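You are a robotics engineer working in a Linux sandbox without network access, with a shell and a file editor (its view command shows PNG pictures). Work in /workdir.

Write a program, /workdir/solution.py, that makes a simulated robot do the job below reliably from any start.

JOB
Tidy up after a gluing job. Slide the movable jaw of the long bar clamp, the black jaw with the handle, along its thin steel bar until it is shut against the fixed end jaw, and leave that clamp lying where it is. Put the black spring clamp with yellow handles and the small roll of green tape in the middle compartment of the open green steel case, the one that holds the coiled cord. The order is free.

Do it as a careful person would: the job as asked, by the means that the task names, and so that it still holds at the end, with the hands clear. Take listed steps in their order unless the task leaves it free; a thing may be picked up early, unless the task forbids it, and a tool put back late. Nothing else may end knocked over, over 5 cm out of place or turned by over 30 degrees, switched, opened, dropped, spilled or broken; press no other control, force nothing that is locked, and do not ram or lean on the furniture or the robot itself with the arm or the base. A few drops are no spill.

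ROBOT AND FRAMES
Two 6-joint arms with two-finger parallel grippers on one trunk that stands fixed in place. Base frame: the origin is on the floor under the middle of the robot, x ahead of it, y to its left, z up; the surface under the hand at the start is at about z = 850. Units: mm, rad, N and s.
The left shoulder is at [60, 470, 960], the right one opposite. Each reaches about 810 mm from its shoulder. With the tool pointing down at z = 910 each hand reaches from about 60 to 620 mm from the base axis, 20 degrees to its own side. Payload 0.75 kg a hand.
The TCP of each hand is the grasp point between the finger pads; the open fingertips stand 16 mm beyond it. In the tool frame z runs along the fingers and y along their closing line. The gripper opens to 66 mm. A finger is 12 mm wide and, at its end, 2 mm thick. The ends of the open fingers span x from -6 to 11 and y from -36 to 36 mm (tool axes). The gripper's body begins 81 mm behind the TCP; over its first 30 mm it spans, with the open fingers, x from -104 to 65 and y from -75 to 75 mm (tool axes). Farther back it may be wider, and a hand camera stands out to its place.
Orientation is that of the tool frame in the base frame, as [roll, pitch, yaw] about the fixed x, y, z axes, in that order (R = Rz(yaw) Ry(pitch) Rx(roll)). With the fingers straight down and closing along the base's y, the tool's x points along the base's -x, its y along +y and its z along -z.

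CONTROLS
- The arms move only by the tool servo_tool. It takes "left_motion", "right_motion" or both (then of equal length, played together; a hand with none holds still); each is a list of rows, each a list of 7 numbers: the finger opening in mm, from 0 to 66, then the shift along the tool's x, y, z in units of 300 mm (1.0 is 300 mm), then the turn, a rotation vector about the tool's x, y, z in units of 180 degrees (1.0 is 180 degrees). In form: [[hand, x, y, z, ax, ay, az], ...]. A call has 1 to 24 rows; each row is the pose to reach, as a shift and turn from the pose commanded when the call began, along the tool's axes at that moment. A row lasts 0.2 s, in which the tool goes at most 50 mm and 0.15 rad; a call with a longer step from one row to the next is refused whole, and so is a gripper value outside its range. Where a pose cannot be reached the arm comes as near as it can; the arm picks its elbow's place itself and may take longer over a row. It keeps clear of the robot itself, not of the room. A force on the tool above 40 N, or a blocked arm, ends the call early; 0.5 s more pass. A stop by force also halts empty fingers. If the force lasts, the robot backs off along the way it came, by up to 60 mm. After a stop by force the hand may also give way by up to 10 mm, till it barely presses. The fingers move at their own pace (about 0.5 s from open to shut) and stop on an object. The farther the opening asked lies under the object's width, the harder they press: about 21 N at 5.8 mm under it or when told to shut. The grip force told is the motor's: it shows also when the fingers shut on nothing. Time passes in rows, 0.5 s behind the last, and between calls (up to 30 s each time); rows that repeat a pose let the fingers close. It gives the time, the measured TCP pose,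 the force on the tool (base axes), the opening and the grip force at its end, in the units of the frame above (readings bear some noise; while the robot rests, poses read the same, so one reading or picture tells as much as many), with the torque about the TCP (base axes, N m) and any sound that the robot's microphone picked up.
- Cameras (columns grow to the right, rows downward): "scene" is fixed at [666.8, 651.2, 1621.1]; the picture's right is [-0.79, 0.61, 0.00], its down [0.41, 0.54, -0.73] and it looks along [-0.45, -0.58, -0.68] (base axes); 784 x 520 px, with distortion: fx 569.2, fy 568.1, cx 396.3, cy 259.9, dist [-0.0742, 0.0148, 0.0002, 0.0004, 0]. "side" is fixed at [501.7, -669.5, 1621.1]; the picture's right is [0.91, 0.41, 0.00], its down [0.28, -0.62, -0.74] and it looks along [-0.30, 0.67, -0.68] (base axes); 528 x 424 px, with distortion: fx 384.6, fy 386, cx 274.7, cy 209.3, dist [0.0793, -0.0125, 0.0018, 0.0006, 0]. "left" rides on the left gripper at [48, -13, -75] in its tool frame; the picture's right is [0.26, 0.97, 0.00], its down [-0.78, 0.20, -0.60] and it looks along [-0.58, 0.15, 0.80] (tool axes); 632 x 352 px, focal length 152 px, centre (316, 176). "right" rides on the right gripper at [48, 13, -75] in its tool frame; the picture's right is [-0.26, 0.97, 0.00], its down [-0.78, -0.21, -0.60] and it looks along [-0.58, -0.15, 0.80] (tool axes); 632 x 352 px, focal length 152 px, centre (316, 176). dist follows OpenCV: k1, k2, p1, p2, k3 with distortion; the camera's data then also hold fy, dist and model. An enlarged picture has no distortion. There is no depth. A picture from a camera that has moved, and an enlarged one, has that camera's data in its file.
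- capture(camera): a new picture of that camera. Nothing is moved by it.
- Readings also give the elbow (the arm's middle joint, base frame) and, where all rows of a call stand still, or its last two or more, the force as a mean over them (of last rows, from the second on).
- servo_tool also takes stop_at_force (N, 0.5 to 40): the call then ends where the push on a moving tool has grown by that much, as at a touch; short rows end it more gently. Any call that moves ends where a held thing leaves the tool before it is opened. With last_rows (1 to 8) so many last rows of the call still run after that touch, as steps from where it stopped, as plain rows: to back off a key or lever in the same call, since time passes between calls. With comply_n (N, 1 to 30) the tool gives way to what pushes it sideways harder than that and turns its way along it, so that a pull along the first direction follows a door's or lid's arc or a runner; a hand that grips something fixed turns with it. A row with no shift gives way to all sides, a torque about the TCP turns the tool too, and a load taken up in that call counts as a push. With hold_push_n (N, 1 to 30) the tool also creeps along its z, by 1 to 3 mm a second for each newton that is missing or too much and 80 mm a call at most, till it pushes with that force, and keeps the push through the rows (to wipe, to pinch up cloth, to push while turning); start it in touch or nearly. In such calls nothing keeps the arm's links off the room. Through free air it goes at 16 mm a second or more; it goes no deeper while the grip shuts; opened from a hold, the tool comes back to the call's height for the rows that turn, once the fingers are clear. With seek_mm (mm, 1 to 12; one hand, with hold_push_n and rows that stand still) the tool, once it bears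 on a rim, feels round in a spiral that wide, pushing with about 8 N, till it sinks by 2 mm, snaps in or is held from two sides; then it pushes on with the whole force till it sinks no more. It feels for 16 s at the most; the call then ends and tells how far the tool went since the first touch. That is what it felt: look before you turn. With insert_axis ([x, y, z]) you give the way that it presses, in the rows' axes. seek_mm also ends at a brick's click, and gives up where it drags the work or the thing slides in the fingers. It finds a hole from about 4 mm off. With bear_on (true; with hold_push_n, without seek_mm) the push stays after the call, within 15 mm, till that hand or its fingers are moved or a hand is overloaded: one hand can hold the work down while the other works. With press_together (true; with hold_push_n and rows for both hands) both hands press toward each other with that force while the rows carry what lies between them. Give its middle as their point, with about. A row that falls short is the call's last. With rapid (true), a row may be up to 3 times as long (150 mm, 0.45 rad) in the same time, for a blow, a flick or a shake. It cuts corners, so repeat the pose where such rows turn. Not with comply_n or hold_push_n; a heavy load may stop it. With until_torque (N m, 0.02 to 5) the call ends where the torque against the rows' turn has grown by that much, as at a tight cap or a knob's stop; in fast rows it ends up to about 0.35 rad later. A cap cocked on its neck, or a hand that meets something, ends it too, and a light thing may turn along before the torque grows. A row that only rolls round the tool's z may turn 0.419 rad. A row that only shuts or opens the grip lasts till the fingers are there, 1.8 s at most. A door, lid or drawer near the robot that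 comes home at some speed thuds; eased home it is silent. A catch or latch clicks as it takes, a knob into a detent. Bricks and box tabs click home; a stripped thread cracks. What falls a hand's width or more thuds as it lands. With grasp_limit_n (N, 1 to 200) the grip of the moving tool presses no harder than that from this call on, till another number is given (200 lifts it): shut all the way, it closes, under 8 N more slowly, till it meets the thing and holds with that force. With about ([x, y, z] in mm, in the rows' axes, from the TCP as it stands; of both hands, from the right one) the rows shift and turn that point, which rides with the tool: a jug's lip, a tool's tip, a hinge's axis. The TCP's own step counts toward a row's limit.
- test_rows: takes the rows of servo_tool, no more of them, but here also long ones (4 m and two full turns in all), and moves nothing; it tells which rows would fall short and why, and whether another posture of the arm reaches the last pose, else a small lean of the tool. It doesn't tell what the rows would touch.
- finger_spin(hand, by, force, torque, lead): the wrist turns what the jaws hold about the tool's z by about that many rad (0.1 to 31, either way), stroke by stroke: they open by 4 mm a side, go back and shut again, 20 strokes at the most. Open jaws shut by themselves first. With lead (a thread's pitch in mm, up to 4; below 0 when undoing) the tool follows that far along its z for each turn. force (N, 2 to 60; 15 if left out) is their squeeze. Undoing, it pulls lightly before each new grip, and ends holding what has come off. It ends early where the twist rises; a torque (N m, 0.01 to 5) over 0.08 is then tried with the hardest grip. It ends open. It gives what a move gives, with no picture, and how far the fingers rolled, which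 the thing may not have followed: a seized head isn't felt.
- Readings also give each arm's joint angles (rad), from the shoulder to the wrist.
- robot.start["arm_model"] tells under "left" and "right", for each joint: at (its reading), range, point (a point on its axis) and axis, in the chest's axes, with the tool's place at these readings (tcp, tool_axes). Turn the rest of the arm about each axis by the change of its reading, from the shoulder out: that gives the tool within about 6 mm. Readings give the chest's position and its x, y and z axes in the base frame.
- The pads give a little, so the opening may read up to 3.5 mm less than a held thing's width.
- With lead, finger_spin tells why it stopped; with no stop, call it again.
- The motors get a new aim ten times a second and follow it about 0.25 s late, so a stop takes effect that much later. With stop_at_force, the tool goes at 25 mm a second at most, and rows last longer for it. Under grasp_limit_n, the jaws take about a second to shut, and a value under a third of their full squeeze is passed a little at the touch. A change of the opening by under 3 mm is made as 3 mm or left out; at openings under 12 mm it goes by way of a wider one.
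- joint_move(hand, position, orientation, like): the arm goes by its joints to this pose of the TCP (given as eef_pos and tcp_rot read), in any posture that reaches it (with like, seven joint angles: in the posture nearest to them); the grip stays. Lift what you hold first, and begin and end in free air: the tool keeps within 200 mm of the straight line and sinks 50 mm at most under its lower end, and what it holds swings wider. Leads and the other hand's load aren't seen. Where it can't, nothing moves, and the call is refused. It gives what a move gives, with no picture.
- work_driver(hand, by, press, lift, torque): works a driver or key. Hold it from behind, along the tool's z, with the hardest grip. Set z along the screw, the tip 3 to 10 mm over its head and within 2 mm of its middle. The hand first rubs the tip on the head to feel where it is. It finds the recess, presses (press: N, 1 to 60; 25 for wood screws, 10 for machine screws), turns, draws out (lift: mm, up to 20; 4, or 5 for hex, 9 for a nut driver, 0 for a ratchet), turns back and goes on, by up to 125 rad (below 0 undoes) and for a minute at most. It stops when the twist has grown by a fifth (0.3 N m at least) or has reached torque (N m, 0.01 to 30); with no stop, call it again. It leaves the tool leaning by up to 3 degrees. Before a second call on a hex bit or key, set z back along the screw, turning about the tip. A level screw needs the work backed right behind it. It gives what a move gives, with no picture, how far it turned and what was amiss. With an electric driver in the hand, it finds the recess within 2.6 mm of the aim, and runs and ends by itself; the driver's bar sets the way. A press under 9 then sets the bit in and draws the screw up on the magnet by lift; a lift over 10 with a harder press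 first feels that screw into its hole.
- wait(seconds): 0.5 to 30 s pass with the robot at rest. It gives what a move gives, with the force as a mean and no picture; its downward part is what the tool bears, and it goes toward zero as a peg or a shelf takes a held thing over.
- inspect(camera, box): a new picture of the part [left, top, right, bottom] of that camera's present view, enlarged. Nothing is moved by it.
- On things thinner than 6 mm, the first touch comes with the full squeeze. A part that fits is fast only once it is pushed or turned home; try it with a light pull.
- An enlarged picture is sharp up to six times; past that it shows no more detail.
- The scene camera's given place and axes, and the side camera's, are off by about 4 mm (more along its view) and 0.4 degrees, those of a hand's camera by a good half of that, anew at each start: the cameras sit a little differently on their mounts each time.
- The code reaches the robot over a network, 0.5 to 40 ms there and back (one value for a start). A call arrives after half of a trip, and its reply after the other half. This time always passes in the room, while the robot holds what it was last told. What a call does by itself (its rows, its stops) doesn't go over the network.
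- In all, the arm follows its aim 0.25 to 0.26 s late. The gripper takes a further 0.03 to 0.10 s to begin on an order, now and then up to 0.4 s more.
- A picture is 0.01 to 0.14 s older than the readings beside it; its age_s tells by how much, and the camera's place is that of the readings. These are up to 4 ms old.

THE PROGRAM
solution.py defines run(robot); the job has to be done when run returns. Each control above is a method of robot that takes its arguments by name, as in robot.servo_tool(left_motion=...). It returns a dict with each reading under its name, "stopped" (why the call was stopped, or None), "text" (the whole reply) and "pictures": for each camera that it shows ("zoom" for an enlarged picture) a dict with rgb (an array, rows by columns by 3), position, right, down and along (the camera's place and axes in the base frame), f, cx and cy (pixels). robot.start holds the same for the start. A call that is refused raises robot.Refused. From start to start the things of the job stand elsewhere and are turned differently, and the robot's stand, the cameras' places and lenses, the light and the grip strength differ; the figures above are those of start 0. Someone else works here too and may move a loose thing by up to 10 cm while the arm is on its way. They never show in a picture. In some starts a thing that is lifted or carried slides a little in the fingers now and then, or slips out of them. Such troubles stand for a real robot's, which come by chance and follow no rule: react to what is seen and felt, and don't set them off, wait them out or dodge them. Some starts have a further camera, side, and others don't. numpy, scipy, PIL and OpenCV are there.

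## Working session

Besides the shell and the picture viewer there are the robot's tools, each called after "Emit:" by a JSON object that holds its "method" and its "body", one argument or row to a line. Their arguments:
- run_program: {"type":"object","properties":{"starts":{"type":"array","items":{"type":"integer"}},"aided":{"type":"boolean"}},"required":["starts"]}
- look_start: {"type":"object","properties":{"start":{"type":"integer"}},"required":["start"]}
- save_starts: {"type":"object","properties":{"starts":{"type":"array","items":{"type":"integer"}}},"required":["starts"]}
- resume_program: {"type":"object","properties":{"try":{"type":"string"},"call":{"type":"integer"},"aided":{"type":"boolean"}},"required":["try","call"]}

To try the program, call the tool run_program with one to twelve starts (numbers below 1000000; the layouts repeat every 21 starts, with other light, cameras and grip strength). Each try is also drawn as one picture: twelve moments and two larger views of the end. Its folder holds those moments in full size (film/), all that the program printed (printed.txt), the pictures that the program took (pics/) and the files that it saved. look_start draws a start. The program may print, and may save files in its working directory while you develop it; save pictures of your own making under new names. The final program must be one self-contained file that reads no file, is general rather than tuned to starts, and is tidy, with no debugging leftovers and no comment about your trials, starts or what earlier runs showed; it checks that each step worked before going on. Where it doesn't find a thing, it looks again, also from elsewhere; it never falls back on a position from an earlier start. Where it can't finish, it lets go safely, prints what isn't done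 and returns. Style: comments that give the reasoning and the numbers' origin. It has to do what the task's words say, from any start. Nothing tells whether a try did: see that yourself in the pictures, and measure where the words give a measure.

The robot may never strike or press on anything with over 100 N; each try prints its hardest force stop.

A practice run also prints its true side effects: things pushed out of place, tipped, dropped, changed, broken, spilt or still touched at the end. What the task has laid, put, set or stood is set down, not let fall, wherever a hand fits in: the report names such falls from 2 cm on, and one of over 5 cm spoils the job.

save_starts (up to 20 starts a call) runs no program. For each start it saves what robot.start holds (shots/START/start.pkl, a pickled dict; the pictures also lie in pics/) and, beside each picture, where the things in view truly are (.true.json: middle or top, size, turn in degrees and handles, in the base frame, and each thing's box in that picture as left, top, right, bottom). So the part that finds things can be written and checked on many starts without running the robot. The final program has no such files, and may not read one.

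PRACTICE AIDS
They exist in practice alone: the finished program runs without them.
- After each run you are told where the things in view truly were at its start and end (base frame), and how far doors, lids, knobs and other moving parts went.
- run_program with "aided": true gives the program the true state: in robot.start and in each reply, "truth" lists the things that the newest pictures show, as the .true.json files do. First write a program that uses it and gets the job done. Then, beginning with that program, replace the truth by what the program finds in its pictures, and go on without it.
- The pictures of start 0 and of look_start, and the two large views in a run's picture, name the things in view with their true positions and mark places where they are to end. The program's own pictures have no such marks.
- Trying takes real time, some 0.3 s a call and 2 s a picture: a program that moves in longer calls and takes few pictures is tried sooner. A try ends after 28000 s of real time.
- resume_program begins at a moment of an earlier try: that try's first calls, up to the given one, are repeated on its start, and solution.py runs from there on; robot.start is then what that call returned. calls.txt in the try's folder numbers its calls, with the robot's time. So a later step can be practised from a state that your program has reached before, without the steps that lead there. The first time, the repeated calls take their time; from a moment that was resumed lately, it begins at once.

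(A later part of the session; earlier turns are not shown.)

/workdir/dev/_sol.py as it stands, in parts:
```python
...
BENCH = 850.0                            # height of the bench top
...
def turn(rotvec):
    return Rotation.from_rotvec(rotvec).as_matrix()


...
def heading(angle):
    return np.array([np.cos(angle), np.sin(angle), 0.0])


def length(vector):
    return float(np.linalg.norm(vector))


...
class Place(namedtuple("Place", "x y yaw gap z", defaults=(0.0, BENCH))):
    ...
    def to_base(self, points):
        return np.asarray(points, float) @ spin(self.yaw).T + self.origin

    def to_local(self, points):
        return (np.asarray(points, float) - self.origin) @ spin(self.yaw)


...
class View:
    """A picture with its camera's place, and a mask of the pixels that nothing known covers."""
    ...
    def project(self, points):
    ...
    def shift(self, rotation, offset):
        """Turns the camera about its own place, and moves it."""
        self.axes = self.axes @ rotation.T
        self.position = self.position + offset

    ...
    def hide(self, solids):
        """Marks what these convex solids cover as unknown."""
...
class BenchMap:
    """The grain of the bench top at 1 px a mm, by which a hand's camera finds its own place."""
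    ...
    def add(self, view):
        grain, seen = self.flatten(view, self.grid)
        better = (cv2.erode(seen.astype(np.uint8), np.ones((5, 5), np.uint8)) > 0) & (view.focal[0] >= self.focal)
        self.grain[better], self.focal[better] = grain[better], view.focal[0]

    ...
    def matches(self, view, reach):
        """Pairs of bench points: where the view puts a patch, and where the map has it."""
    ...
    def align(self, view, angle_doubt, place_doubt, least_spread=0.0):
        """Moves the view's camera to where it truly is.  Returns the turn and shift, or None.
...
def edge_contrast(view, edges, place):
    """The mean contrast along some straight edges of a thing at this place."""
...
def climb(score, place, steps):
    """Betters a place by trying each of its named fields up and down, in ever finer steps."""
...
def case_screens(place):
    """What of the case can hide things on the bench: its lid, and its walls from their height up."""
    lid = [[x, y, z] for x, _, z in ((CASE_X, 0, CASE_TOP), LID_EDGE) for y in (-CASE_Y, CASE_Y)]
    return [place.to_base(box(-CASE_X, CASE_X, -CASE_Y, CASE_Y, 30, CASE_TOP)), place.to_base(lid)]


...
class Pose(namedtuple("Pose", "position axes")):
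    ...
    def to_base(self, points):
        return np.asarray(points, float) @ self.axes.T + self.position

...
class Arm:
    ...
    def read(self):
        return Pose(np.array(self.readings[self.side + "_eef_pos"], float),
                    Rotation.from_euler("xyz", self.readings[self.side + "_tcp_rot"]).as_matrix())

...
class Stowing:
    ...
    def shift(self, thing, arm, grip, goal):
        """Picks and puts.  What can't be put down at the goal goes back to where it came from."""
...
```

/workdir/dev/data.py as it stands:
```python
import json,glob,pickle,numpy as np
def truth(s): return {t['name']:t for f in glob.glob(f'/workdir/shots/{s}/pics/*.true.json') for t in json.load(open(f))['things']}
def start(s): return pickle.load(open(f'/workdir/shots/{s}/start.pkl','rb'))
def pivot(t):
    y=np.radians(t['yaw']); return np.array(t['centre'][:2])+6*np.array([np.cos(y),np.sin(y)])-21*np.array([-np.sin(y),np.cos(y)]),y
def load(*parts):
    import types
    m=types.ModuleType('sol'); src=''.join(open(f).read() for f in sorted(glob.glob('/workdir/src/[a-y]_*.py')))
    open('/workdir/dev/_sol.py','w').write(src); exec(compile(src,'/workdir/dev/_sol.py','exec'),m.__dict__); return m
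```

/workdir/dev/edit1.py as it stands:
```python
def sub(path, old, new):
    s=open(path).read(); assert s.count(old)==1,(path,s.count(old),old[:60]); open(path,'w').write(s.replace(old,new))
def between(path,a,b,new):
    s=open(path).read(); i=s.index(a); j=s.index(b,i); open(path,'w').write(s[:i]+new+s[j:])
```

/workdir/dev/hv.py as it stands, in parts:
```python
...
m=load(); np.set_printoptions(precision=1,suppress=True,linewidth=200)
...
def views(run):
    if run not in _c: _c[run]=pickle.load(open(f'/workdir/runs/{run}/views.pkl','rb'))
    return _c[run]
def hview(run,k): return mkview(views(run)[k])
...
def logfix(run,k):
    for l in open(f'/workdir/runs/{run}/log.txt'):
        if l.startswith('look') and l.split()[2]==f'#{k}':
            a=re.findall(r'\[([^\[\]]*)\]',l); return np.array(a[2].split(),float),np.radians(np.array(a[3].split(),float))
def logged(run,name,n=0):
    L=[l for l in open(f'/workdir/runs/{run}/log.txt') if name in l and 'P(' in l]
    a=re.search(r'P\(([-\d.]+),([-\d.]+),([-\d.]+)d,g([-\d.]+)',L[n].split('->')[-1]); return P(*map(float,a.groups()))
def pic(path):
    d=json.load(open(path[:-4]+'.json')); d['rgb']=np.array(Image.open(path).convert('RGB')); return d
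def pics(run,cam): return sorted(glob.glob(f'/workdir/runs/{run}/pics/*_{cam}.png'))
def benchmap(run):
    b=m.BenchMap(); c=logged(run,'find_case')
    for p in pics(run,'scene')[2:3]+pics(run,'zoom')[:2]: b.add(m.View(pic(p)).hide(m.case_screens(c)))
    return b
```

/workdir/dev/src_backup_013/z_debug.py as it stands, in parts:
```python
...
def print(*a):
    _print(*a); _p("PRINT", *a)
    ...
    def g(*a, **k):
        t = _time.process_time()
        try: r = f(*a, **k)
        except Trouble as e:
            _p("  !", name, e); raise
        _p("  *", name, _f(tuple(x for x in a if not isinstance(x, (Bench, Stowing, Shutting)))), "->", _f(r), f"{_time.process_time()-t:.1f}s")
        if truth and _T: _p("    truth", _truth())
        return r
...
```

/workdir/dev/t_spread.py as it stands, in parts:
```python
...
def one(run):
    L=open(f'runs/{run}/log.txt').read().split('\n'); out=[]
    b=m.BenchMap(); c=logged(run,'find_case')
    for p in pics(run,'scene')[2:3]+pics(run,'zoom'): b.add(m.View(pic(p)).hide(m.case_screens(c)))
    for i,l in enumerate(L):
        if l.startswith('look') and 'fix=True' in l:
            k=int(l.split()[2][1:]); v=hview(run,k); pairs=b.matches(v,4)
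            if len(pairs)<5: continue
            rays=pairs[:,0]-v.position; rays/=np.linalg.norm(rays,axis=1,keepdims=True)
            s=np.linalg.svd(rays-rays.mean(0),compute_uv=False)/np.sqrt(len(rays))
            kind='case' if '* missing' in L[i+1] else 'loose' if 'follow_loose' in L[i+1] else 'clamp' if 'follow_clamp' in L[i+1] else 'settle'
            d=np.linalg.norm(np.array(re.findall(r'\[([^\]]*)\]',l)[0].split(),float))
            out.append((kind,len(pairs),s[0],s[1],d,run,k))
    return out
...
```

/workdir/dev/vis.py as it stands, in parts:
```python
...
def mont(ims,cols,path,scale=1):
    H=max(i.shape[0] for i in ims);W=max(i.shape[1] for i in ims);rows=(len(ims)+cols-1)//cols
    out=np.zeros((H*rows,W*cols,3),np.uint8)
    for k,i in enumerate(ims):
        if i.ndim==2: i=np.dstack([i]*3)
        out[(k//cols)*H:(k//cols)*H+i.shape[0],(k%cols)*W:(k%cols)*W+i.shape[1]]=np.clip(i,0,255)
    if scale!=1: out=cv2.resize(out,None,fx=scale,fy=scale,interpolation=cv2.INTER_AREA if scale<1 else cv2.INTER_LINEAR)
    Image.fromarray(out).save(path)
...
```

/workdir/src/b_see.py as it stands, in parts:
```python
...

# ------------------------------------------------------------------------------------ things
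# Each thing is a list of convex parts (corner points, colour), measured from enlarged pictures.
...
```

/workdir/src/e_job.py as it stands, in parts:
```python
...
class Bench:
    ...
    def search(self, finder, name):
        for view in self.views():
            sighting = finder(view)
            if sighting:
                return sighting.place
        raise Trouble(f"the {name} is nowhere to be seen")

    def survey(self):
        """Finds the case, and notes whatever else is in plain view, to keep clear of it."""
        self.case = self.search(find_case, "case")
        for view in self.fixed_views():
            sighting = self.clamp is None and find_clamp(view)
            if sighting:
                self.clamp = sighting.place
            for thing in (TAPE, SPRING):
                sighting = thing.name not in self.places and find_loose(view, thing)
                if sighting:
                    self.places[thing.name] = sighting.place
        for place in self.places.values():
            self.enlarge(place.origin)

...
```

View /workdir/dev/tmp.png

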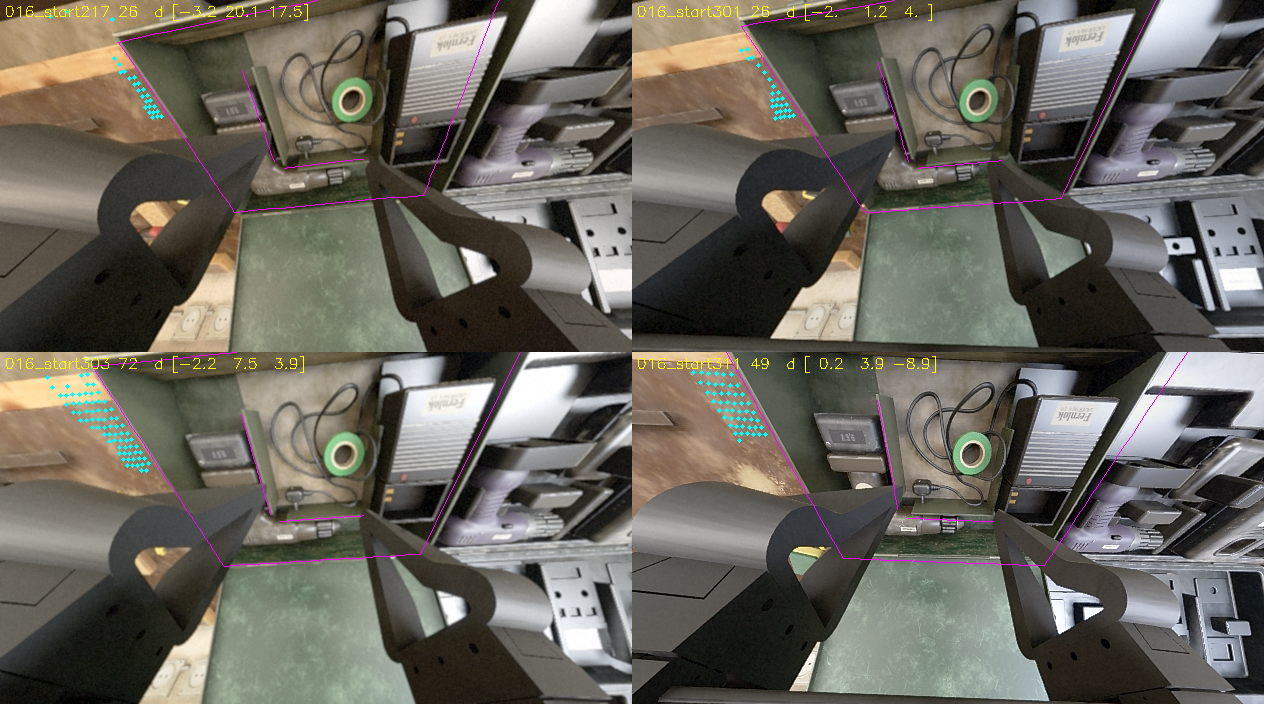

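```bash
cd /workdir && cat > dev/t_extra.py <<'EOF'
from hv import *
import sys
from multiprocessing import Pool
from scipy.optimize import minimize
def one(run):
    L=open(f'runs/{run}/log.txt').read().split('\n')
    c=logged(run,'find_case')
    for i,l in enumerate(L):
        if l.startswith('look') and '* missing' in L[i+1]:
            k=int(l.split()[2][1:]); v=hview(run,k); D=views(run)[k]
            a=[np.array(x.split(),float) for x in re.findall(r'\[([^\[\]]*)\]',l)]
            pos,ax=D['pose']
            # undo the fix
            R=m.turn(-np.radians(a[1])); p0=pos-a[0]
            v.position=p0+R@(v.position-pos); v.axes=v.axes@R.T
            def score(pl): return m.edge_contrast(v,m.CASE_EDGES,pl)
            G=[c._replace(x=c.x+dx,y=c.y+dy,z=c.z+dz,yaw=c.yaw+np.radians(da)) for dx in range(-12,13,3) for dy in range(-12,13,3) for dz in range(-9,10,3) for da in (-2,-1,0,1,2)]
            G=sorted(G,key=score,reverse=True)[:4]
            b=max((m.climb(score,g,{'x':2,'y':2,'z':2,'yaw':.01}) for g in G),key=score)
            mid=m.BAY_MIDDLE
            im=gam(v.rgb,.7).copy()
            for pl,col in ((c,(255,0,255)),(b,(0,255,255))):
                for e in m.CASE_EDGES:
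                    q=v.project(pl.to_base(np.linspace(*np.array(e,float),20))); cv2.polylines(im,[np.round(q).astype(np.int32)],False,col,1)
            cv2.putText(im,run,(4,16),0,.5,(255,255,0),1)
            return run,b.to_base(mid)-c.to_base(mid),np.degrees(b.yaw-c.yaw),score(c),score(b),im
R=[r for r in Pool(8).map(one,[r[5:] for r in sorted(glob.glob('runs/01[456]*'))]) if r]
for r in R: print(r[0],r[1],round(r[2],1),round(r[3],2),round(r[4],2))
R.sort(key=lambda r:-np.linalg.norm(r[1][:2]))
mont([r[5] for r in R[:4]],2,'dev/tmp.png',1)
EOF
python3 dev/t_extra.py
```

```text
014_start210 [ 3.5  8.8 -2.5] -0.1 0.2 0.42
014_start211 [ 6.6  7.8 -3. ] -1.9 0.19 0.39
014_start212 [ 13.5  -1.2 -10.5] 1.4 0.2 0.36
014_start213 [14.  12.8 -9.5] -0.5 0.2 0.34
014_start214 [-0.   2.6 -2.5] 0.2 0.26 0.34
014_start215 [ 4.5  3.4 -0.5] -0.6 0.23 0.41
014_start216 [ -3.5 -15.5  -3.3] -1.0 0.12 0.36
014_start217 [ 3.5 -0.5 -1.5] 0.4 0.34 0.41
014_start218 [-1.  -3.  -5.2] -0.7 0.24 0.41
014_start219 [-2.2 -9.3  0.5] -0.7 0.16 0.36
014_start220 [ 0.2 -6.1 -1.2] -0.3 0.25 0.39
014_start221 [ 1.  -0.3  1.5] 0.8 0.31 0.37
015_start217 [ 3.5  0.7 -1.3] -0.0 0.34 0.39
015_start227 [-5.  -5.6 -4. ] -1.0 0.19 0.34
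015_start230 [-6.3 -3.2 -3.5] 1.0 0.25 0.37
015_start234 [-2.   5.4 -4. ] 0.9 0.27 0.44
015_start237 [-9.2 -8.4 -5. ] -0.9 0.11 0.37
015_start238 [-1.5  0.2 -0.7] -0.2 0.36 0.41
015_start240 [ -9.  -12.8   1.7] -0.3 0.13 0.32
015_start248 [-4.7 -6.5 -0.8] -0.8 0.18 0.36
015_start259 [-3.5  2.9 -2.5] 0.1 0.26 0.34
015_start261 [ -8.3 -12.1   1.2] -0.1 0.13 0.33
015_start269 [-6.5 -6.8 -2.5] -0.3 0.15 0.35
015_start280 [-1.   1.8 -2.7] -0.0 0.32 0.38
016_start217 [ 4.5  0.4 -1.7] 0.1 0.35 0.41
016_start230 [-6.2 -3.3 -4.5] 0.1 0.24 0.35
016_start251 [-6.3 -9.5 -1.5] 0.4 0.15 0.42
016_start269 [-6.5 -7.5 -2.7] -0.4 0.13 0.36
016_start272 [-5.8 -8.7 -1.2] 0.4 0.13 0.39
016_start297 [  2.8  -7.  -10.8] 0.4 0.28 0.35
016_start301 [-3.   5.  -4.3] 0.3 0.3 0.42
016_start302 [-4.  -2.4 -5.8] -0.4 0.25 0.4
016_start303 [-3.2 -8.1 -1.2] -0.3 0.17 0.35
016_start306 [ 0.5 -6.5 -4.2] -1.1 0.19 0.38
016_start310 [-0.2  2.1 -2.5] -0.1 0.35 0.43
016_start311 [-8.7 -6.  -1.8] -0.4 0.14 0.35
```

View /workdir/dev/tmp.png

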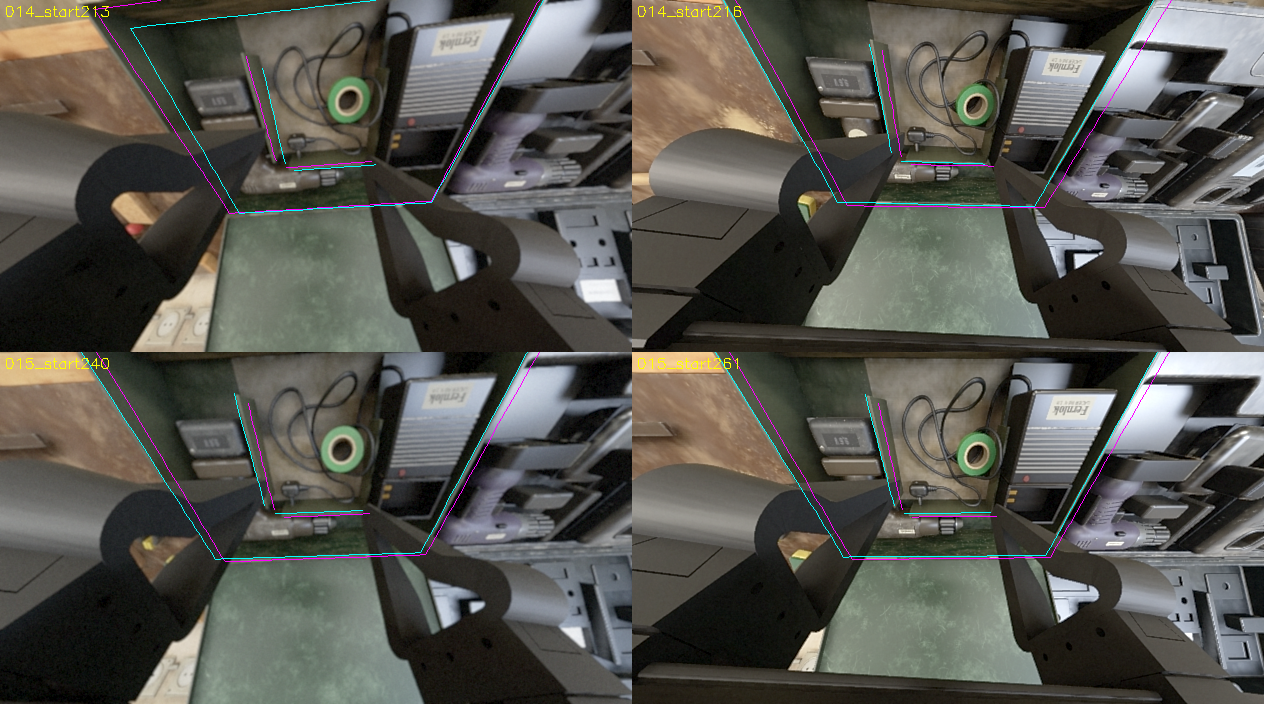

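```bash
cd /workdir && cat > dev/t_spread.py <<'EOF'
from hv import *
import sys
from multiprocessing import Pool
def one(run):
    L=open(f'runs/{run}/log.txt').read().split('\n'); out=[]
    b=m.BenchMap(); c=logged(run,'find_case')
    for p in pics(run,'scene')[2:3]+pics(run,'zoom'): b.add(m.View(pic(p)).hide(m.case_screens(c)))
    for i,l in enumerate(L):
        if l.startswith('look') and 'fix=True' in l:
            k=int(l.split()[2][1:]); v=hview(run,k); pairs=b.matches(v,4)
            if len(pairs)<5: continue
            rays=pairs[:,0]-v.position; rays/=np.linalg.norm(rays,axis=1,keepdims=True)
            s=np.linalg.svd(rays-rays.mean(0),compute_uv=False)/np.sqrt(len(rays))
            kind='case' if '* missing' in L[i+1] else 'loose' if 'follow_loose' in L[i+1] else 'clamp' if 'follow_clamp' in L[i+1] else 'settle'
            d=np.linalg.norm(np.array(re.findall(r'\[([^\]]*)\]',l)[0].split(),float))
            ang=np.degrees(np.arccos(rays@v.axes[2]))
            out.append((kind,len(pairs),s[0],s[1],d,np.sort(ang)[min(4,len(ang)-1)],np.median(ang),run,k))
    return out
R=sum(Pool(8).map(one,[r[5:] for r in sorted(glob.glob('runs/01[456]*'))]),[])
for kind in ('case','loose','clamp','settle'):
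    r=np.array([x[1:7] for x in R if x[0]==kind]); print(kind,len(r)); 
    for j,n in enumerate(('n','s0','s1','d','ang5','angmed')): print('  ',n,np.round(np.percentile(r[:,j],[0,2,10,50,90,100]),3).tolist())
print([(x[0],x[1],round(x[2],2),round(x[3],2),round(x[4]),round(x[5]),x[7][-6:],x[8]) for x in R if x[0]!='case' and x[5]>35])
EOF
python3 dev/t_spread.py
```

```text
case 48
   n [25.0, 34.4, 41.0, 73.0, 90.0, 113.0]
   s0 [0.043, 0.044, 0.052, 0.073, 0.096, 0.152]
   s1 [0.016, 0.017, 0.025, 0.032, 0.042, 0.055]
   d [0.707, 0.899, 1.645, 5.354, 11.002, 29.985]
   ang5 [48.115, 48.677, 49.152, 51.075, 53.087, 56.034]
   angmed [52.259, 53.365, 55.239, 56.156, 57.717, 58.156]
loose 334
   n [25.0, 54.98, 97.0, 160.0, 216.0, 298.0]
   s0 [0.179, 0.248, 0.347, 0.447, 0.524, 0.655]
   s1 [0.053, 0.081, 0.118, 0.241, 0.343, 0.413]
   d [0.141, 0.3, 0.548, 1.512, 8.114, 25.345]
   ang5 [1.702, 3.141, 4.182, 9.326, 22.909, 38.773]
   angmed [nan, nan, nan, nan, nan, nan]
clamp 109
   n [121.0, 125.16, 138.0, 169.0, 200.2, 243.0]
   s0 [0.298, 0.322, 0.343, 0.404, 0.514, 0.555]
   s1 [0.235, 0.237, 0.248, 0.275, 0.304, 0.315]
   d [0.1, 0.173, 0.3, 1.025, 11.931, 15.529]
   ang5 [3.279, 3.288, 3.428, 4.148, 5.449, 8.456]
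   angmed [nan, nan, nan, nan, nan, nan]
settle 74
   n [64.0, 75.44, 95.6, 131.0, 170.4, 204.0]
   s0 [0.366, 0.378, 0.403, 0.505, 0.674, 0.696]
   s1 [0.135, 0.136, 0.151, 0.207, 0.281, 0.347]
   d [0.539, 0.938, 1.177, 2.813, 4.591, 7.346]
   ang5 [5.976, 6.4, 7.546, 22.269, 29.822, 33.411]
   angmed [30.754, 33.38, 37.69, 42.335, 51.87, 53.545]
[('loose', 25, np.float64(0.37), np.float64(0.09), 2, 39, 'art230', 11)]/workdir/dev/t_spread.py:16: RuntimeWarning: invalid value encountered in arccos
  ang=np.degrees(np.arccos(rays@v.axes[2]))
/workdir/dev/t_spread.py:16: RuntimeWarning: invalid value encountered in arccos
  ang=np.degrees(np.arccos(rays@v.axes[2]))
/workdir/dev/t_spread.py:16: RuntimeWarning: invalid value encountered in arccos
  ang=np.degrees(np.arccos(rays@v.axes[2]))
```

```bash
cd /workdir && ls -la solution.py src/*.py runs/016_start217 | head -40; grep -n "least_spread" solution.py runs/016_start217/*.py 2>/dev/null; cat build.sh; ./build.sh debug; grep -c least_spread solution.py
```

```text
-rw-r--r-- 1 agent agent 75312 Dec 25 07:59 solution.py
-rw-r--r-- 1 agent agent  3151 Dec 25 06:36 src/a_head.py
-rw-r--r-- 1 agent agent 26231 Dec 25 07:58 src/b_see.py
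-rw-r--r-- 1 agent agent 12520 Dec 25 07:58 src/c_hand.py
-rw-r--r-- 1 agent agent  7092 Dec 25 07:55 src/d_plan.py
-rw-r--r-- 1 agent agent 21935 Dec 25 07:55 src/e_job.py
-rw-r--r-- 1 agent agent  4383 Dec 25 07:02 src/z_debug.py

runs/016_start217:
total 28792
drwxr-xr-x  4 agent agent     4096 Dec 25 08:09 .
drwxr-xr-x 71 agent agent     4096 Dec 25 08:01 ..
-rw-r--r--  1 agent agent     6246 Jan  1  1970 calls.txt
drwxr-xr-x  2 agent agent     4096 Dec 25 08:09 film
-rw-r--r--  1 agent agent  1720226 Jan  1  1970 film.png
-rw-r--r--  1 agent agent    47669 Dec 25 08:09 log.txt
drwxr-xr-x  2 agent agent     4096 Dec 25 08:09 pics
-rw-r--r--  1 agent agent      252 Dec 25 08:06 printed.txt
-rw-r--r--  1 agent agent    75312 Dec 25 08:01 solution.py
-rw-r--r--  1 agent agent 27602081 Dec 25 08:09 views.pkl
solution.py:266:    def align(self, view, angle_doubt, place_doubt, least_spread=0.0):
solution.py:295:            if spread > least_spread and length(change[:3]) < 0.2 and length(change[3:]) < 30:
solution.py:772:        change = bench_map and bench_map.align(view, *doubts, least_spread=np.radians(10))
runs/016_start217/solution.py:266:    def align(self, view, angle_doubt, place_doubt, least_spread=0.0):
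runs/016_start217/solution.py:295:            if spread > least_spread and length(change[:3]) < 0.2 and length(change[3:]) < 30:
runs/016_start217/solution.py:772:        change = bench_map and bench_map.align(view, *doubts, least_spread=np.radians(10))
#!/bin/sh
# build.sh [debug]
cd /workdir; cat src/[a-y]_*.py > solution.py; [ "$1" = debug ] && cat src/z_debug.py >> solution.py; python3 -m py_compile solution.py; wc -l solution.py
1521 solution.py
3
```

```bash
cd /workdir && cat > dev/t_x.py <<'EOF'
from hv import *
ims=[]
for run in ('016_start217','016_start311'):
    L=open(f'runs/{run}/log.txt').read().split('\n'); c=logged(run,'find_case')
    k=[int(l.split()[2][1:]) for i,l in enumerate(L) if l.startswith('look') and '* missing' in L[i+1]][0]
    for first in (True,False):
        b=m.BenchMap()
        if first: b.add(m.View(pic(pics(run,'scene')[1])))
        for p in pics(run,'scene')[2:3]+pics(run,'zoom')[:2]: b.add(m.View(pic(p)).hide(m.case_screens(c)))
        v=hview(run,k); pairs=b.matches(v,4)
        r=pairs[:,0]-v.position; r/=np.linalg.norm(r,axis=1,keepdims=True)
        print(run,'first overview kept' if first else 'map begun anew',len(pairs),round(np.degrees(np.linalg.norm(r.std(0))),1), np.round(c.to_local(pairs[:,0])[:,1].max()), (c.to_local(pairs[:,0])[:,1]>-199).sum())
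EOF
python3 dev/t_x.py
```

```text
016_start217 first overview kept 64 23.6 67.0 38
016_start217 map begun anew 26 5.6 -273.0 0
016_start311 first overview kept 107 23.8 56.0 58
016_start311 map begun anew 49 3.4 -304.0 0
```

```bash
cd /workdir && cat > dev/e.py <<'EOF'
from edit1 import *
sub('src/e_job.py','''        self.case = self.search(find_case, "case")
''','''        self.case = self.search(find_case, "case")
        self.map = BenchMap()       # anew: till now, what lies in the case passed for bench
''')
EOF
python3 dev/e.py; sed -n '1,7p;9,29p;150,182p' runs/016_start272/log.txt | cut -c1-190; ls runs/016_start272/pics
```

```text
mv l t=1.9 by [-132.   104.1  -28.1] to [[ 130.  230. 1100.] yaw -0 lean [ 0. -0.]] err [ 2.1 -0.8 -0.9] 0.2d F [  4.3 -10.5   8. ] w 66.0 q7 1.28 st 423   
mv r t=3.7 by [-147.6 -147.8  -26.4] to [[ 130. -230. 1100.] yaw -0 lean [ 0. -0.]] err [ 2.   0.5 -0.4] 0.4d F [4.3 9.7 6.9] w 66.0 q7 1.29 st 423   
  * find_case  -> S(P(466.5,403.0,0.4d,g0.0,z850) m=0.89 sh=1.00) 2.5s
  * find_clamp  -> S(P(400.6,-420.6,0.0d,g137.2,z850) m=1.07 sh=0.97) 0.9s
  * find_loose  tape -> S(P(386.5,48.0,0.0d,g0.0,z850) m=0.84 sh=1.00) 0.0s
  * find_loose  spring clamp -> S(P(597.5,130.5,0.0d,g0.0,z850) m=0.72 sh=1.00) 0.8s
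  * plan tape -> left G([[ -9.3 -21.2  26. ] yaw -30 lean [ 0. -0.]] o34 w16) P(433.2,448.8,300.4d,g0.0,z864) 2.7s
mv l t=14.9 by [ 5.  -1.3 -5.9] to [[377.2  26.9 954. ] yaw -30 lean [-0.9 -0.7]] err [ 1.  -1.5 -0.2] 0.2d F [-16.4  22.5  -6.8] w 34.0 q7 0.43 st 576   
look l #0 fix=True d [ 3.  -6.4  0.8] [-3.2 -1.5 -1.9] off [ 3.  -6.4  0.8] tw [-3.2 -1.5 -1.9]
  * follow_loose  tape P(386.5,48.0,0.0d,g0.0,z850) -> S(P(386.5,48.0,0.0d,g0.0,z850) m=0.93 sh=1.00) 0.0s
mv l t=16.3 by [ -4.    7.9 -45.6] to [[377.2  26.9 909. ] yaw -30 lean [ 0. -0.]] err [ 3.7 -0.9  3.6] 0.9d F [ 3.7 -4.   6. ] w 34.0 q7 0.45 st 571   
mv l t=17.1 by [-3.7  0.9 -3.6] to [[377.2  26.9 909. ] yaw -30 lean [ 0. -0.]] err [ 1.1 -0.  -3.3] 0.5d F [-11.1  16.7  -1.7] w 34.0 q7 0.46 st 571   
look l #1 fix=True d [ 0.1 -0.7 -1.8] [-0.   0.1 -0. ] off [ 3.1 -7.2 -1. ] tw [-3.2 -1.3 -1.9]
  * follow_loose  tape P(386.5,48.0,0.0d,g0.0,z850) -> None 0.0s
  * find_loose  tape 186 586 -151 248 850.0 -> None 0.0s
  ! pick the tape isn't where it was
PRINT Setback: the tape isn't where it was.
  * let_go  -> None 0.0s
mv l t=18.8 by [ 0.  0. 30.] to [[378.4  26.1 933.9] yaw -30 lean [-1.4 -1. ]] err [ -2.    2.1 -23. ] 2.8d F [-0.5  2.2 -8.4] w 66.0 q7 0.46 st 571   
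mv l t=19.5 by [ 2.  -2.1 23. ] to [[378.4  26.1 933.9] yaw -30 lean [-1.4 -1. ]] err [-0.3 -0.2  1.4] 0.3d F [  9.6 -14.4  -0.4] w 66.0 q7 0.46 st 571   
mv l t=22.3 by [ 49.5 373.7 136.7] to [[ 427.5  399.6 1072. ] yaw -11 lean [ 0. -0.]] err [-3.   0.5 -2.5] 2.2d F [ 0.1 -1.5 -8.1] w 66.0 q7 0.01 st 489   
mv l t=23.0 by [ 3.  -0.5  2.5] to [[ 427.5  399.6 1072. ] yaw -11 lean [ 0. -0.]] err [-0.9  2.9  1.8] 0.6d F [-3.3  1.8 -8.5] w 66.0 q7 0.02 st 492   
mv l t=23.8 by [ 0.9 -2.9 -1.8] to [[ 427.5  399.6 1072. ] yaw -11 lean [ 0. -0.]] err [-1.4  0.8  5.6] 0.7d F [-11.5   3.3  -9.1] w 66.0 q7 0.02 st 494   
look l #2 fix=False d [0. 0. 0.] [0. 0. 0.] off [ 3.1 -7.2 -1. ] tw [-1.3 -3.2 -1.9]
  * missing  -> ['tape', 'spring clamp'] 0.4s
mv l t=26.5 by [-296.2 -170.4   22.4] to [[ 130.  230. 1100.] yaw -0 lean [ 0. -0.]] err [ 2.   2.7 -1.1] 1.1d F [-1.7  8.7 -9.5] w 66.0 q7 1.34 st 423   
mv l t=27.2 by [-2.  -2.7  1.1] to [[ 130.  230. 1100.] yaw -0 lean [ 0. -0.]] err [-2.1 -0.3 -0.5] 0.4d F [-3.3  9.5 -8.7] w 66.0 q7 1.34 st 425   
  * find_loose  tape -> S(P(471.0,33.0,0.0d,g0.0,z850) m=0.84 sh=1.00) 0.1s
  * missing  ->  0.2s
mv l t=131.1 by [-297.  -167.8   29.6] to [[ 130.  230. 1100.] yaw -0 lean [ 0. -0.]] err [-0.7  4.2  0.6] 2.3d F [-1.3  9.4 -9.4] w 66.0 q7 1.36 st 422   
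mv l t=131.8 by [ 0.7 -4.2 -0.6] to [[ 130.  230. 1100.] yaw -0 lean [ 0. -0.]] err [-3.  -0.4  1. ] 0.5d F [ -3.    9.7 -10.2] w 66.0 q7 1.35 st 425   
mv l t=132.6 by [ 3.   0.4 -1. ] to [[ 130.  230. 1100.] yaw -0 lean [ 0. -0.]] err [0.2 0.1 0.3] 0.4d F [-2.7  9.5 -9.7] w 66.0 q7 1.33 st 425   
mv r t=134.8 by [265.  -88.9 -84.1] to [[ 394.3 -321.5 1017. ] yaw 24 lean [ 0. -0.]] err [-4.9  0.3  1.6] 0.6d F [-12.1  -4.9  -4.2] w 66.0 q7 0.00 st 445   
mv r t=135.5 by [ 4.9 -0.3 -1.6] to [[ 394.3 -321.5 1017. ] yaw 24 lean [ 0. -0.]] err [ 0.9  0.2 -1.2] 0.4d F [-12.   -3.9  -4.4] w 66.0 q7 -0.00 st 448   
look r #14 fix=True d [13.2 -5.   2.6] [-9.  -2.6  3.4] off [13.2 -5.   2.6] tw [-9.  -2.6  3.4]
  * follow_clamp  P(400.6,-420.6,0.0d,g137.2,z850) -> None 0.3s
  * find_clamp  -> None 0.5s
  ! measure the bar clamp isn't where it was
PRINT Setback: the bar clamp isn't where it was.
  * let_go  -> None 0.0s
mv r t=139.0 by [-278.4   96.3   81.6] to [[ 130. -230. 1100.] yaw -0 lean [ 0. -0.]] err [  6.1   0.9 -10.4] 1.6d F [ 2.   2.1 -7. ] w 66.0 q7 1.28 st 411   
mv r t=139.7 by [-6.1 -0.9 10.4] to [[ 130. -230. 1100.] yaw -0 lean [ 0. -0.]] err [-0.6  0.1  0.2] 0.3d F [ 2.7  2.8 -8.3] w 66.0 q7 1.29 st 415   
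  * find_clamp  -> S(P(400.5,-420.5,0.0d,g137.1,z850) m=1.10 sh=0.97) 0.9s
mv r t=143.0 by [264.9 -91.5 -83.2] to [[ 394.2 -321.4 1017. ] yaw 24 lean [ 0. -0.]] err [-5.1 -0.5  4. ] 1.7d F [-12.   -3.9  -4.8] w 66.0 q7 -0.05 st 428   
mv r t=143.7 by [ 5.1  0.5 -4. ] to [[ 394.2 -321.4 1017. ] yaw 24 lean [ 0. -0.]] err [ 0.7 -0.9  0.5] 0.8d F [-11.6  -5.5  -2.4] w 66.0 q7 -0.04 st 431   
look r #15 fix=True d [-3.1 -0.5 -5.1] [-0.3  0.9  0.3] off [10.1 -5.5 -2.5] tw [-9.2 -2.   3.8]
  * follow_clamp  P(400.5,-420.5,0.0d,g137.1,z850) -> S(P(400.6,-418.5,-0.2d,g134.9,z850) m=1.09 sh=0.83) 0.3s
  * measure  -> right 1.8s
  * choose right   -> G([[-31.5 194.9  22. ] yaw 0 lean [-0. -0.]] o0 w0) 0.0s
  * choose left   -> G([[  0.  371.6  24.1] yaw -90 lean [-22.9  -0. ]] o50 w19) 0.0s
mv l t=148.2 by [ 271.  -276.1 -169.9] to [[401.7 -46.9 932.1] yaw -90 lean [-24.8  -1.1]] err [-1.6  2.  -4.4] 1.0d F [-16.7  21.   -4. ] w 50.0 q7 -0.66 st 572   
mv l t=149.0 by [ 1.6 -2.   4.4] to [[401.7 -46.9 932.1] yaw -90 lean [-24.8  -1.1]] err [-0.4 -0.1 -3. ] 0.4d F [-16.   19.3  -3.7] w 50.0 q7 -0.67 st 573   
look l #16 fix=True d [-1.  -0.7  5.3] [-0.1 -1.2  1.1] off [ 3.7 -5.8  4.6] tw [-3.  -2.4 -0.9]
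mv l t=150.2 by [  1.4   0.8 -27.4] to [[401.7 -46.9 907.1] yaw -90 lean [-22.9   0.1]] err [ 0.7 -3.5  4.3] 0.4d F [-17.7  21.1  -2.6] w 50.0 q7 -0.69 st 579   
mv l t=151.0 by [-0.7  3.5 -4.3] to [[401.7 -46.9 907.1] yaw -90 lean [-22.9   0.1]] err [-0.2 -0.7 -5.2] 0.3d F [  8.1 -10.4   4.4] w 50.0 q7 -0.70 st 576   
mv l t=151.7 by [0.2 0.7 5.2] to [[401.7 -46.9 907.1] yaw -90 lean [-22.9   0.1]] err [ 0.4  0.3 -5.8] 0.3d F [ 12.  -16.3   0.5] w 50.0 q7 -0.70 st 576   
mv l t=152.7 by [ -0.2  -0.1 -12. ] to [[401.9 -46.8 889.3] yaw -90 lean [-22.9   0.1]] err [0.1 1.3 4.6] 0.3d F [ 10.3 -13.9   3.8] w 50.0 q7 -0.70 st 573   
mv l t=153.6 by [ -0.2  -1.4 -12. ] to [[401.8 -46.8 881.9] yaw -90 lean [-22.9   0.1]] err [1.5 0.3 6. ] 0.8d F [ 6.7 -8.9  5. ] w 50.0 q7 -0.71 st 570   
mv l t=154.6 by [ -1.6  -0.4 -12. ] to [[401.7 -46.9 875.9] yaw -90 lean [-22.9   0.1]] err [ 0.  -0.   2.8] 0.5d F [-3.6  3.7  4.1] w 50.0 q7 -0.73 st 570   
mv l t=155.3 by [-0.   0.  -4.6] to [[401.7 -46.9 874.1] yaw -90 lean [-22.9   0.1]] err [-0.7  0.6 -2. ] 0.5d F [-9.2 12.7  1.6] w 50.0 q7 -0.72 st 570   
grip l 0.0 -> 17.7 32.5 [[401.5 -46.1 871.8] yaw -90 lean [-22.6   0.3]]
000_left.json
000_left.png
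000_right.json
000_right.png
000_scene.json
000_scene.png
000_side.json
000_side.png
003_scene.json
003_scene.png
004_scene.json
004_scene.png
005_side.json
005_side.png
006_zoom.json
006_zoom.png
007_zoom.json
007_zoom.png
011_left.json
011_left.png
014_left.json
014_left.png
021_left.json
021_left.png
025_scene.json
025_scene.png
026_zoom.json
026_zoom.png
030_left.json
030_left.png
033_left.json
033_left.png
043_left.json
043_left.png
064_left.json
064_left.png
069_left.json
069_left.png
072_left.json
072_left.png
084_left.json
084_left.png
100_left.json
100_left.png
104_left.json
104_left.png
118_left.json
118_left.png
137_left.json
137_left.png
138_zoom.json
138_zoom.png
139_zoom.json
139_zoom.png
146_right.json
146_right.png
150_scene.json
150_scene.png
153_right.json
153_right.png
157_left.json
157_left.png
168_right.json
168_right.png
171_right.json
171_right.png
202_right.json
202_right.png
```

```bash
cd /workdir && ./build.sh debug && cat > dev/t_tw.py <<'EOF'
from hv import *
T=[]
for r in sorted(glob.glob('runs/01[3456]*')):
    seen=set()
    for l in open(r+'/log.txt'):
        if l.startswith('look') and l.split()[1] not in seen:
            seen.add(l.split()[1]); a=[np.array(x.split(),float) for x in re.findall(r'\[([^\[\]]*)\]',l)]
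            T.append((np.linalg.norm(a[3]),np.linalg.norm(a[3][:2]),np.linalg.norm(a[2]),r[5:],l.split()[1],l.split()[2],l.split()[3]))
T.sort(reverse=True)
print(len(T),np.round(np.percentile([t[0] for t in T],[0,10,50,90,97,100]),1),np.round(np.percentile([t[2] for t in T],[0,10,50,90,97,100]),1))
for t in T[:6]: print(np.round(t[:3],1),t[3:])
print([t[3:] for t in T if t[6]!='fix=True'])
# capture range
from multiprocessing import Pool
def one(a):
    run,k,deg,seed=a; rng=np.random.default_rng(seed)
    c=logged(run,'find_case'); b=m.BenchMap()
    for p in pics(run,'scene')[2:3]+pics(run,'zoom'): b.add(m.View(pic(p)).hide(m.case_screens(c)))
    v=hview(run,k); p0,a0=v.position.copy(),v.axes.copy()
    out=[]
    for _ in range(3):
        v.position,v.axes=p0.copy(),a0.copy()
        ax=rng.normal(size=3)*[1,1,.6]; ax*=np.radians(deg)/np.linalg.norm(ax)
        v.shift(m.turn(ax),rng.normal(size=3)*5+np.cross(ax,[0,0,-100]))
        r=b.align(v,0.08,8,np.radians(10))
        out.append(np.linalg.norm(v.position-p0) if r else np.nan)
    return out
jobs=[(t[3],int(t[5][1:])) for t in T[::4] if t[6]=='fix=True']
for deg in (6,9,11,13):
    R=np.array(Pool(8).map(one,[(r,k,deg,i) for i,(r,k) in enumerate(jobs)])).ravel()
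    print(deg,'failed',np.isnan(R).sum(),'of',len(R),'err',np.round(np.nanpercentile(R,[50,90,100]),1))
EOF
python3 dev/t_tw.py 2>&1 | tail -20
```

```text
1522 solution.py
96 [ 0.5  1.5  4.   6.3  9.9 10. ] [ 1.   3.3  9.6 16.8 19.2 25.3]
[10.   9.2  5.5] ('016_start251', 'r', '#11', 'fix=True')
[10.   9.4 15.4] ('015_start230', 'r', '#17', 'fix=True')
[10.   9.4 14.4] ('016_start272', 'r', '#14', 'fix=True')
[ 9.9  9.3 15.5] ('016_start230', 'r', '#11', 'fix=True')
[ 9.8  8.2 15.2] ('015_start240', 'r', '#4', 'fix=True')
[ 9.8  8.5 13.1] ('015_start261', 'r', '#4', 'fix=True')
[]
6 failed 0 of 72 err [0.3 1.2 4.6]
9 failed 34 of 72 err [ 0.3  3.4 14.6]
11 failed 52 of 72 err [ 0.3  0.8 15.5]
numpy/lib/_nanfunctions_impl.py:1406: RuntimeWarning: All-NaN slice encountered
  return _nanquantile_unchecked(
13 failed 72 of 72 err [nan nan nan]
```

```bash
cd /workdir && cp -r src dev/src_backup_016 && cat > dev/e.py <<'EOF'
from edit1 import *
s=open('src/b_see.py').read()
a=s.index('    def align(self'); b=s.index('# ------------------------------------------------------------------------------------ things')
s=s[:a]+'''    def align(self, view, angle_doubt, place_doubt, least_spread=0.0):
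        """Moves the view's camera to where it truly is.  Returns the turn and shift, or None.

        The doubts are how far it may be off; they hold it where the bench says too little.  The
        spread is the angle over which the matched patches lie about their middle.
        """
        start = view.position, view.axes

        def apply(change):
            view.position, view.axes = start
            view.shift(turn(change[:3]), change[3:])

        def agreeing(change, reach, slack):
            apply(change)
            pairs = self.matches(view, reach)
            if len(pairs) < 20:
                return pairs
            return pairs[cv2.findHomography(pairs[:, 0, :2], pairs[:, 1, :2], cv2.RANSAC, slack)[1].ravel() > 0]

        # A patch is sought within 16 mm and 7 degrees.  Where that may not be enough, the search
        # begins from the best of a ring of tilts.
        first = int(min(16 + 0.13 * (start[0][2] - BENCH), 45)), 3.5
        change = np.zeros(6)
        if angle_doubt > 0.05:
            ring = [np.r_[0.13 * heading(angle), 0, 0, 0] for angle in np.radians(np.arange(0, 360, 60))]
            change = max([change] + ring, key=lambda trial: len(agreeing(trial, *first)))
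        for reach, slack in (first, (8, 1.8), (4, 1.2)):
            pairs = agreeing(change, reach, slack)
            if len(pairs) < 20:
                break
            rays = (pairs[:, 0] - view.position) @ turn(change[:3])

            def misfit(trial):
                sight, eye = rays @ turn(trial[:3]).T, start[0] + trial[3:]
                miss = eye + sight * (BENCH - eye[2]) / sight[:, 2:] - pairs[:, 1]
                # Neighbouring patches overlap and err alike, so each counts for a third only.
                return np.r_[miss[:, :2].ravel() / 3, trial[:3] / angle_doubt, trial[3:] / place_doubt]

            change = least_squares(misfit, change, loss="soft_l1", x_scale=[0.01] * 3 + [1] * 3).x
        else:
            spread = length((rays / np.linalg.norm(rays, axis=1, keepdims=True)).std(0))
            if spread > least_spread and length(change[:3]) < 0.3 and length(change[3:]) < 40:
                apply(change)
                return turn(change[:3]), change[3:]
        view.position, view.axes = start
        return None


'''+s[b:]
open('src/b_see.py','w').write(s)
EOF
python3 dev/e.py; ./build.sh debug; sed -i 's/for deg in (6,9,11,13)/for deg in (3,6,9,11,13,15)/' dev/t_tw.py; time python3 dev/t_tw.py 2>&1 | tail -6
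```

```text
1535 solution.py
3 failed 0 of 72 err [0.2 1.3 3.6]
6 failed 0 of 72 err [0.2 1.2 4.6]
9 failed 0 of 72 err [0.3 1.3 3.7]
11 failed 2 of 72 err [0.3 1.2 8.6]
13 failed 20 of 72 err [ 0.3  1.5 13.4]
15 failed 43 of 72 err [ 0.2  2.4 19.7]
real	4m37.615s
user	8m52.067s
sys	0m12.097s
```

```bash
cd /workdir && grep -h "held thing left\|the held thing" runs/*/log.txt | grep "^mv" | sed -E 's/ yaw.*stopped in/ ... /' | cut -c1-120; echo; grep -l "slipped out" runs/*/log.txt; python3 - <<'EOF'
import cv2,numpy as np
p=np.c_[np.arange(30.),np.zeros(30)]
print(cv2.__version__,cv2.findHomography(p,p,cv2.RANSAC,2)[1] is None, cv2.findHomography(p*0,p*0,cv2.RANSAC,2)[1] is None)
EOF
```

```text
mv l t=67.2 by [ 0.  0. 60.] to [[551.5 111.5 938.8] ...  row 3 (left hand): the held thing left the tool; the commanded
mv l t=61.7 by [  0.   0. 105.] to [[522.6  78.7 981.1] ...  row 5 (left hand): the held thing left the tool; the comman
mv l t=93.2 by [-113.4   -0.3   -0.9] to [[421.8  62.6 953.3] ...  row 5 (left hand): the held thing left the tool; the 
mv l t=66.9 by [ 0.  0. 75.] to [[610.2  94.8 945.5] ...  row 3 (left hand): the held thing left the tool; the commanded
mv l t=95.5 by [-105.7   28.7    0.5] to [[503.8 124.4 949.5] ...  row 5 (left hand): the held thing left the tool; the 
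mv l t=86.3 by [ 0.  0. 60.] to [[444.1  27.4 934.4] ...  row 3 (left hand): the held thing left the tool; the commanded
mv l t=78.3 by [-116.7   22.     0.3] to [[490.4 115.9 947.7] ...  row 6 (left hand): the held thing left the tool; the 
mv l t=69.5 by [ 2.3 -0.6 29.9] to [[512.1  41.1 933.4] ...  row 1 (left hand): the held thing left the tool; the comman
mv l t=209.4 by [  0.   0. 120.] to [[391.7  64.1 989.5] ...  row 5 (left hand): the held thing left the tool; the comma
mv l t=182.8 by [  0.   0. 120.] to [[410.   60.4 991.6] ...  row 5 (left hand): the held thing left the tool; the comma
mv l t=206.1 by [  0.   0. 120.] to [[405.4  68.9 993.4] ...  row 5 (left hand): the held thing left the tool; the comma
mv l t=82.4 by [  0.   0. 120.] to [[383.3  14.8 991. ] ...  row 5 (left hand): the held thing left the tool; the comman
mv l t=103.1 by [  0.   0. 120.] to [[377.8  20.2 991.9] ...  row 5 (left hand): the held thing left the tool; the comma
mv l t=89.5 by [  0.   0. 120.] to [[411.8  44.4 992.9] ...  row 5 (left hand): the held thing left the tool; the comman
mv l t=59.7 by [ 0.  0. 75.] to [[531.4  12.  953.3] ...  row 3 (left hand): the held thing left the tool; the commanded

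4.12.0 False False
```

```bash
cd /workdir && cat > dev/t_slip.py <<'EOF'
import glob,re,numpy as np,collections
rows=[]
for r in sorted(glob.glob('runs/01[3-9]*')+glob.glob('runs/02*')):
    try: L=open(r+'/log.txt').read().split('\n')
    except: continue
    s=int(r.split('start')[1]); ev=[]
    for i,l in enumerate(L):
        if l.startswith('  * pick'):
            name='T' if 'tape' in l else 'S'; g=re.search(r'G\(\[\[(.*?)\] yaw (\S+) lean \[(.*?)\]\] o(\d+)',l)
            kind=name+('' if name=='T' else '2' if g.group(4)=='66' else '1')
            res='ok'
            for j in range(i+1,len(L)):
                if 'held thing left' in L[j]: res='SLIP'; break
                if 'follow_loose' in L[j]:
                    P=re.findall(r'P\(([-\d.]+),([-\d.]+),([-\d.]+)d',L[j])
                    if len(P)==2:
                        a,b=np.array(P,float); res='%.0f'%np.linalg.norm((a-b)[:2])
                    else: res='unseen'
                    break
            ev.append(kind+':'+res)
    rows.append((s%21,s,r[5:8],ev))
for x in sorted(rows): print(x[0],x[1],x[2],' '.join(x[3]))
EOF
python3 dev/t_slip.py
```

```text
0 105 013 T:3 S2:2 S2:1
0 210 014 T:4 S2:SLIP S2:2 S2:1
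1 106 013 T:5 S2:1 S2:2
1 211 014 T:6 S2:unseen S2:2
2 212 014 T:3 S2:1 S2:1
3 213 014 T:3 S1:1 S2:2
3 234 015 T:4 S1:unseen S2:1
3 297 016 T:2 S1:unseen S2:SLIP S2:SLIP S2:6
4 109 013 T:3 S2:1 S2:1
4 214 014 T:4 S2:2 S2:0
5 215 014 T:3 S2:SLIP S2:unseen
6 216 014 T:1 S1:unseen S2:1
6 237 015 T:2 S1:3 S2:2
7 217 014 T:2 S1:unseen S2:1
7 217 015 T:3 S1:SLIP S1:unseen S2:2 S2:2 S2:SLIP S2:2
7 217 016 T:2 S1:2 S2:0 S2:0 S2:SLIP S2:SLIP S2:1
7 238 015 T:1 S1:3 S2:1
7 259 015 T:3 S1:3 S2:1
7 280 015 T:3 S1:unseen S2:1
7 301 016 T:1 S1:2 S2:SLIP S2:1
8 218 014 T:1 S2:0 S2:1
8 302 016 T:0 S1:1 S2:5
9 219 014 T:4 S1:1 S2:0
9 240 015 T:5 S1:0 S2:3
9 261 015 T:3 S1:3 S2:1
9 303 016 T:3 S1:1 S2:2
10 115 013 T:4 S2:1 S2:0
10 220 014 T:4 S2:3 S2:2
11 116 013 T:5 S2:1 S2:0
11 221 014 T:2 S2:1 S2:1
12 117 013 T:5 S2:1 S2:2
12 306 016 T:4 T:3 S2:0 S2:0
13 118 013 T:3 S2:6 S2:1
14 119 013 T:4 S2:2 S2:1
15 120 013 T:3 S2:2
16 121 013 T:3 S2:5 S2:1
16 310 016 T:0 S2:SLIP S1:1 S2:6
17 227 015 T:4 S1:6 S2:1
17 248 015 T:2 S1:unseen S2:0
17 269 015 T:4 S1:unseen S2:1
17 269 016 T:1 S1:0 S2:0
17 311 016 T:3 S1:unseen S2:2
18 123 013 T:3 S2:1 S2:1
19 124 013 T:3 S2:0 S2:13
20 230 015 T:4 S1:unseen
20 230 016 T:2 S1:1 S2:0
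20 251 016 T:2 S1:0 S2:0
20 272 016 T:3 S1:0 S2:2
```

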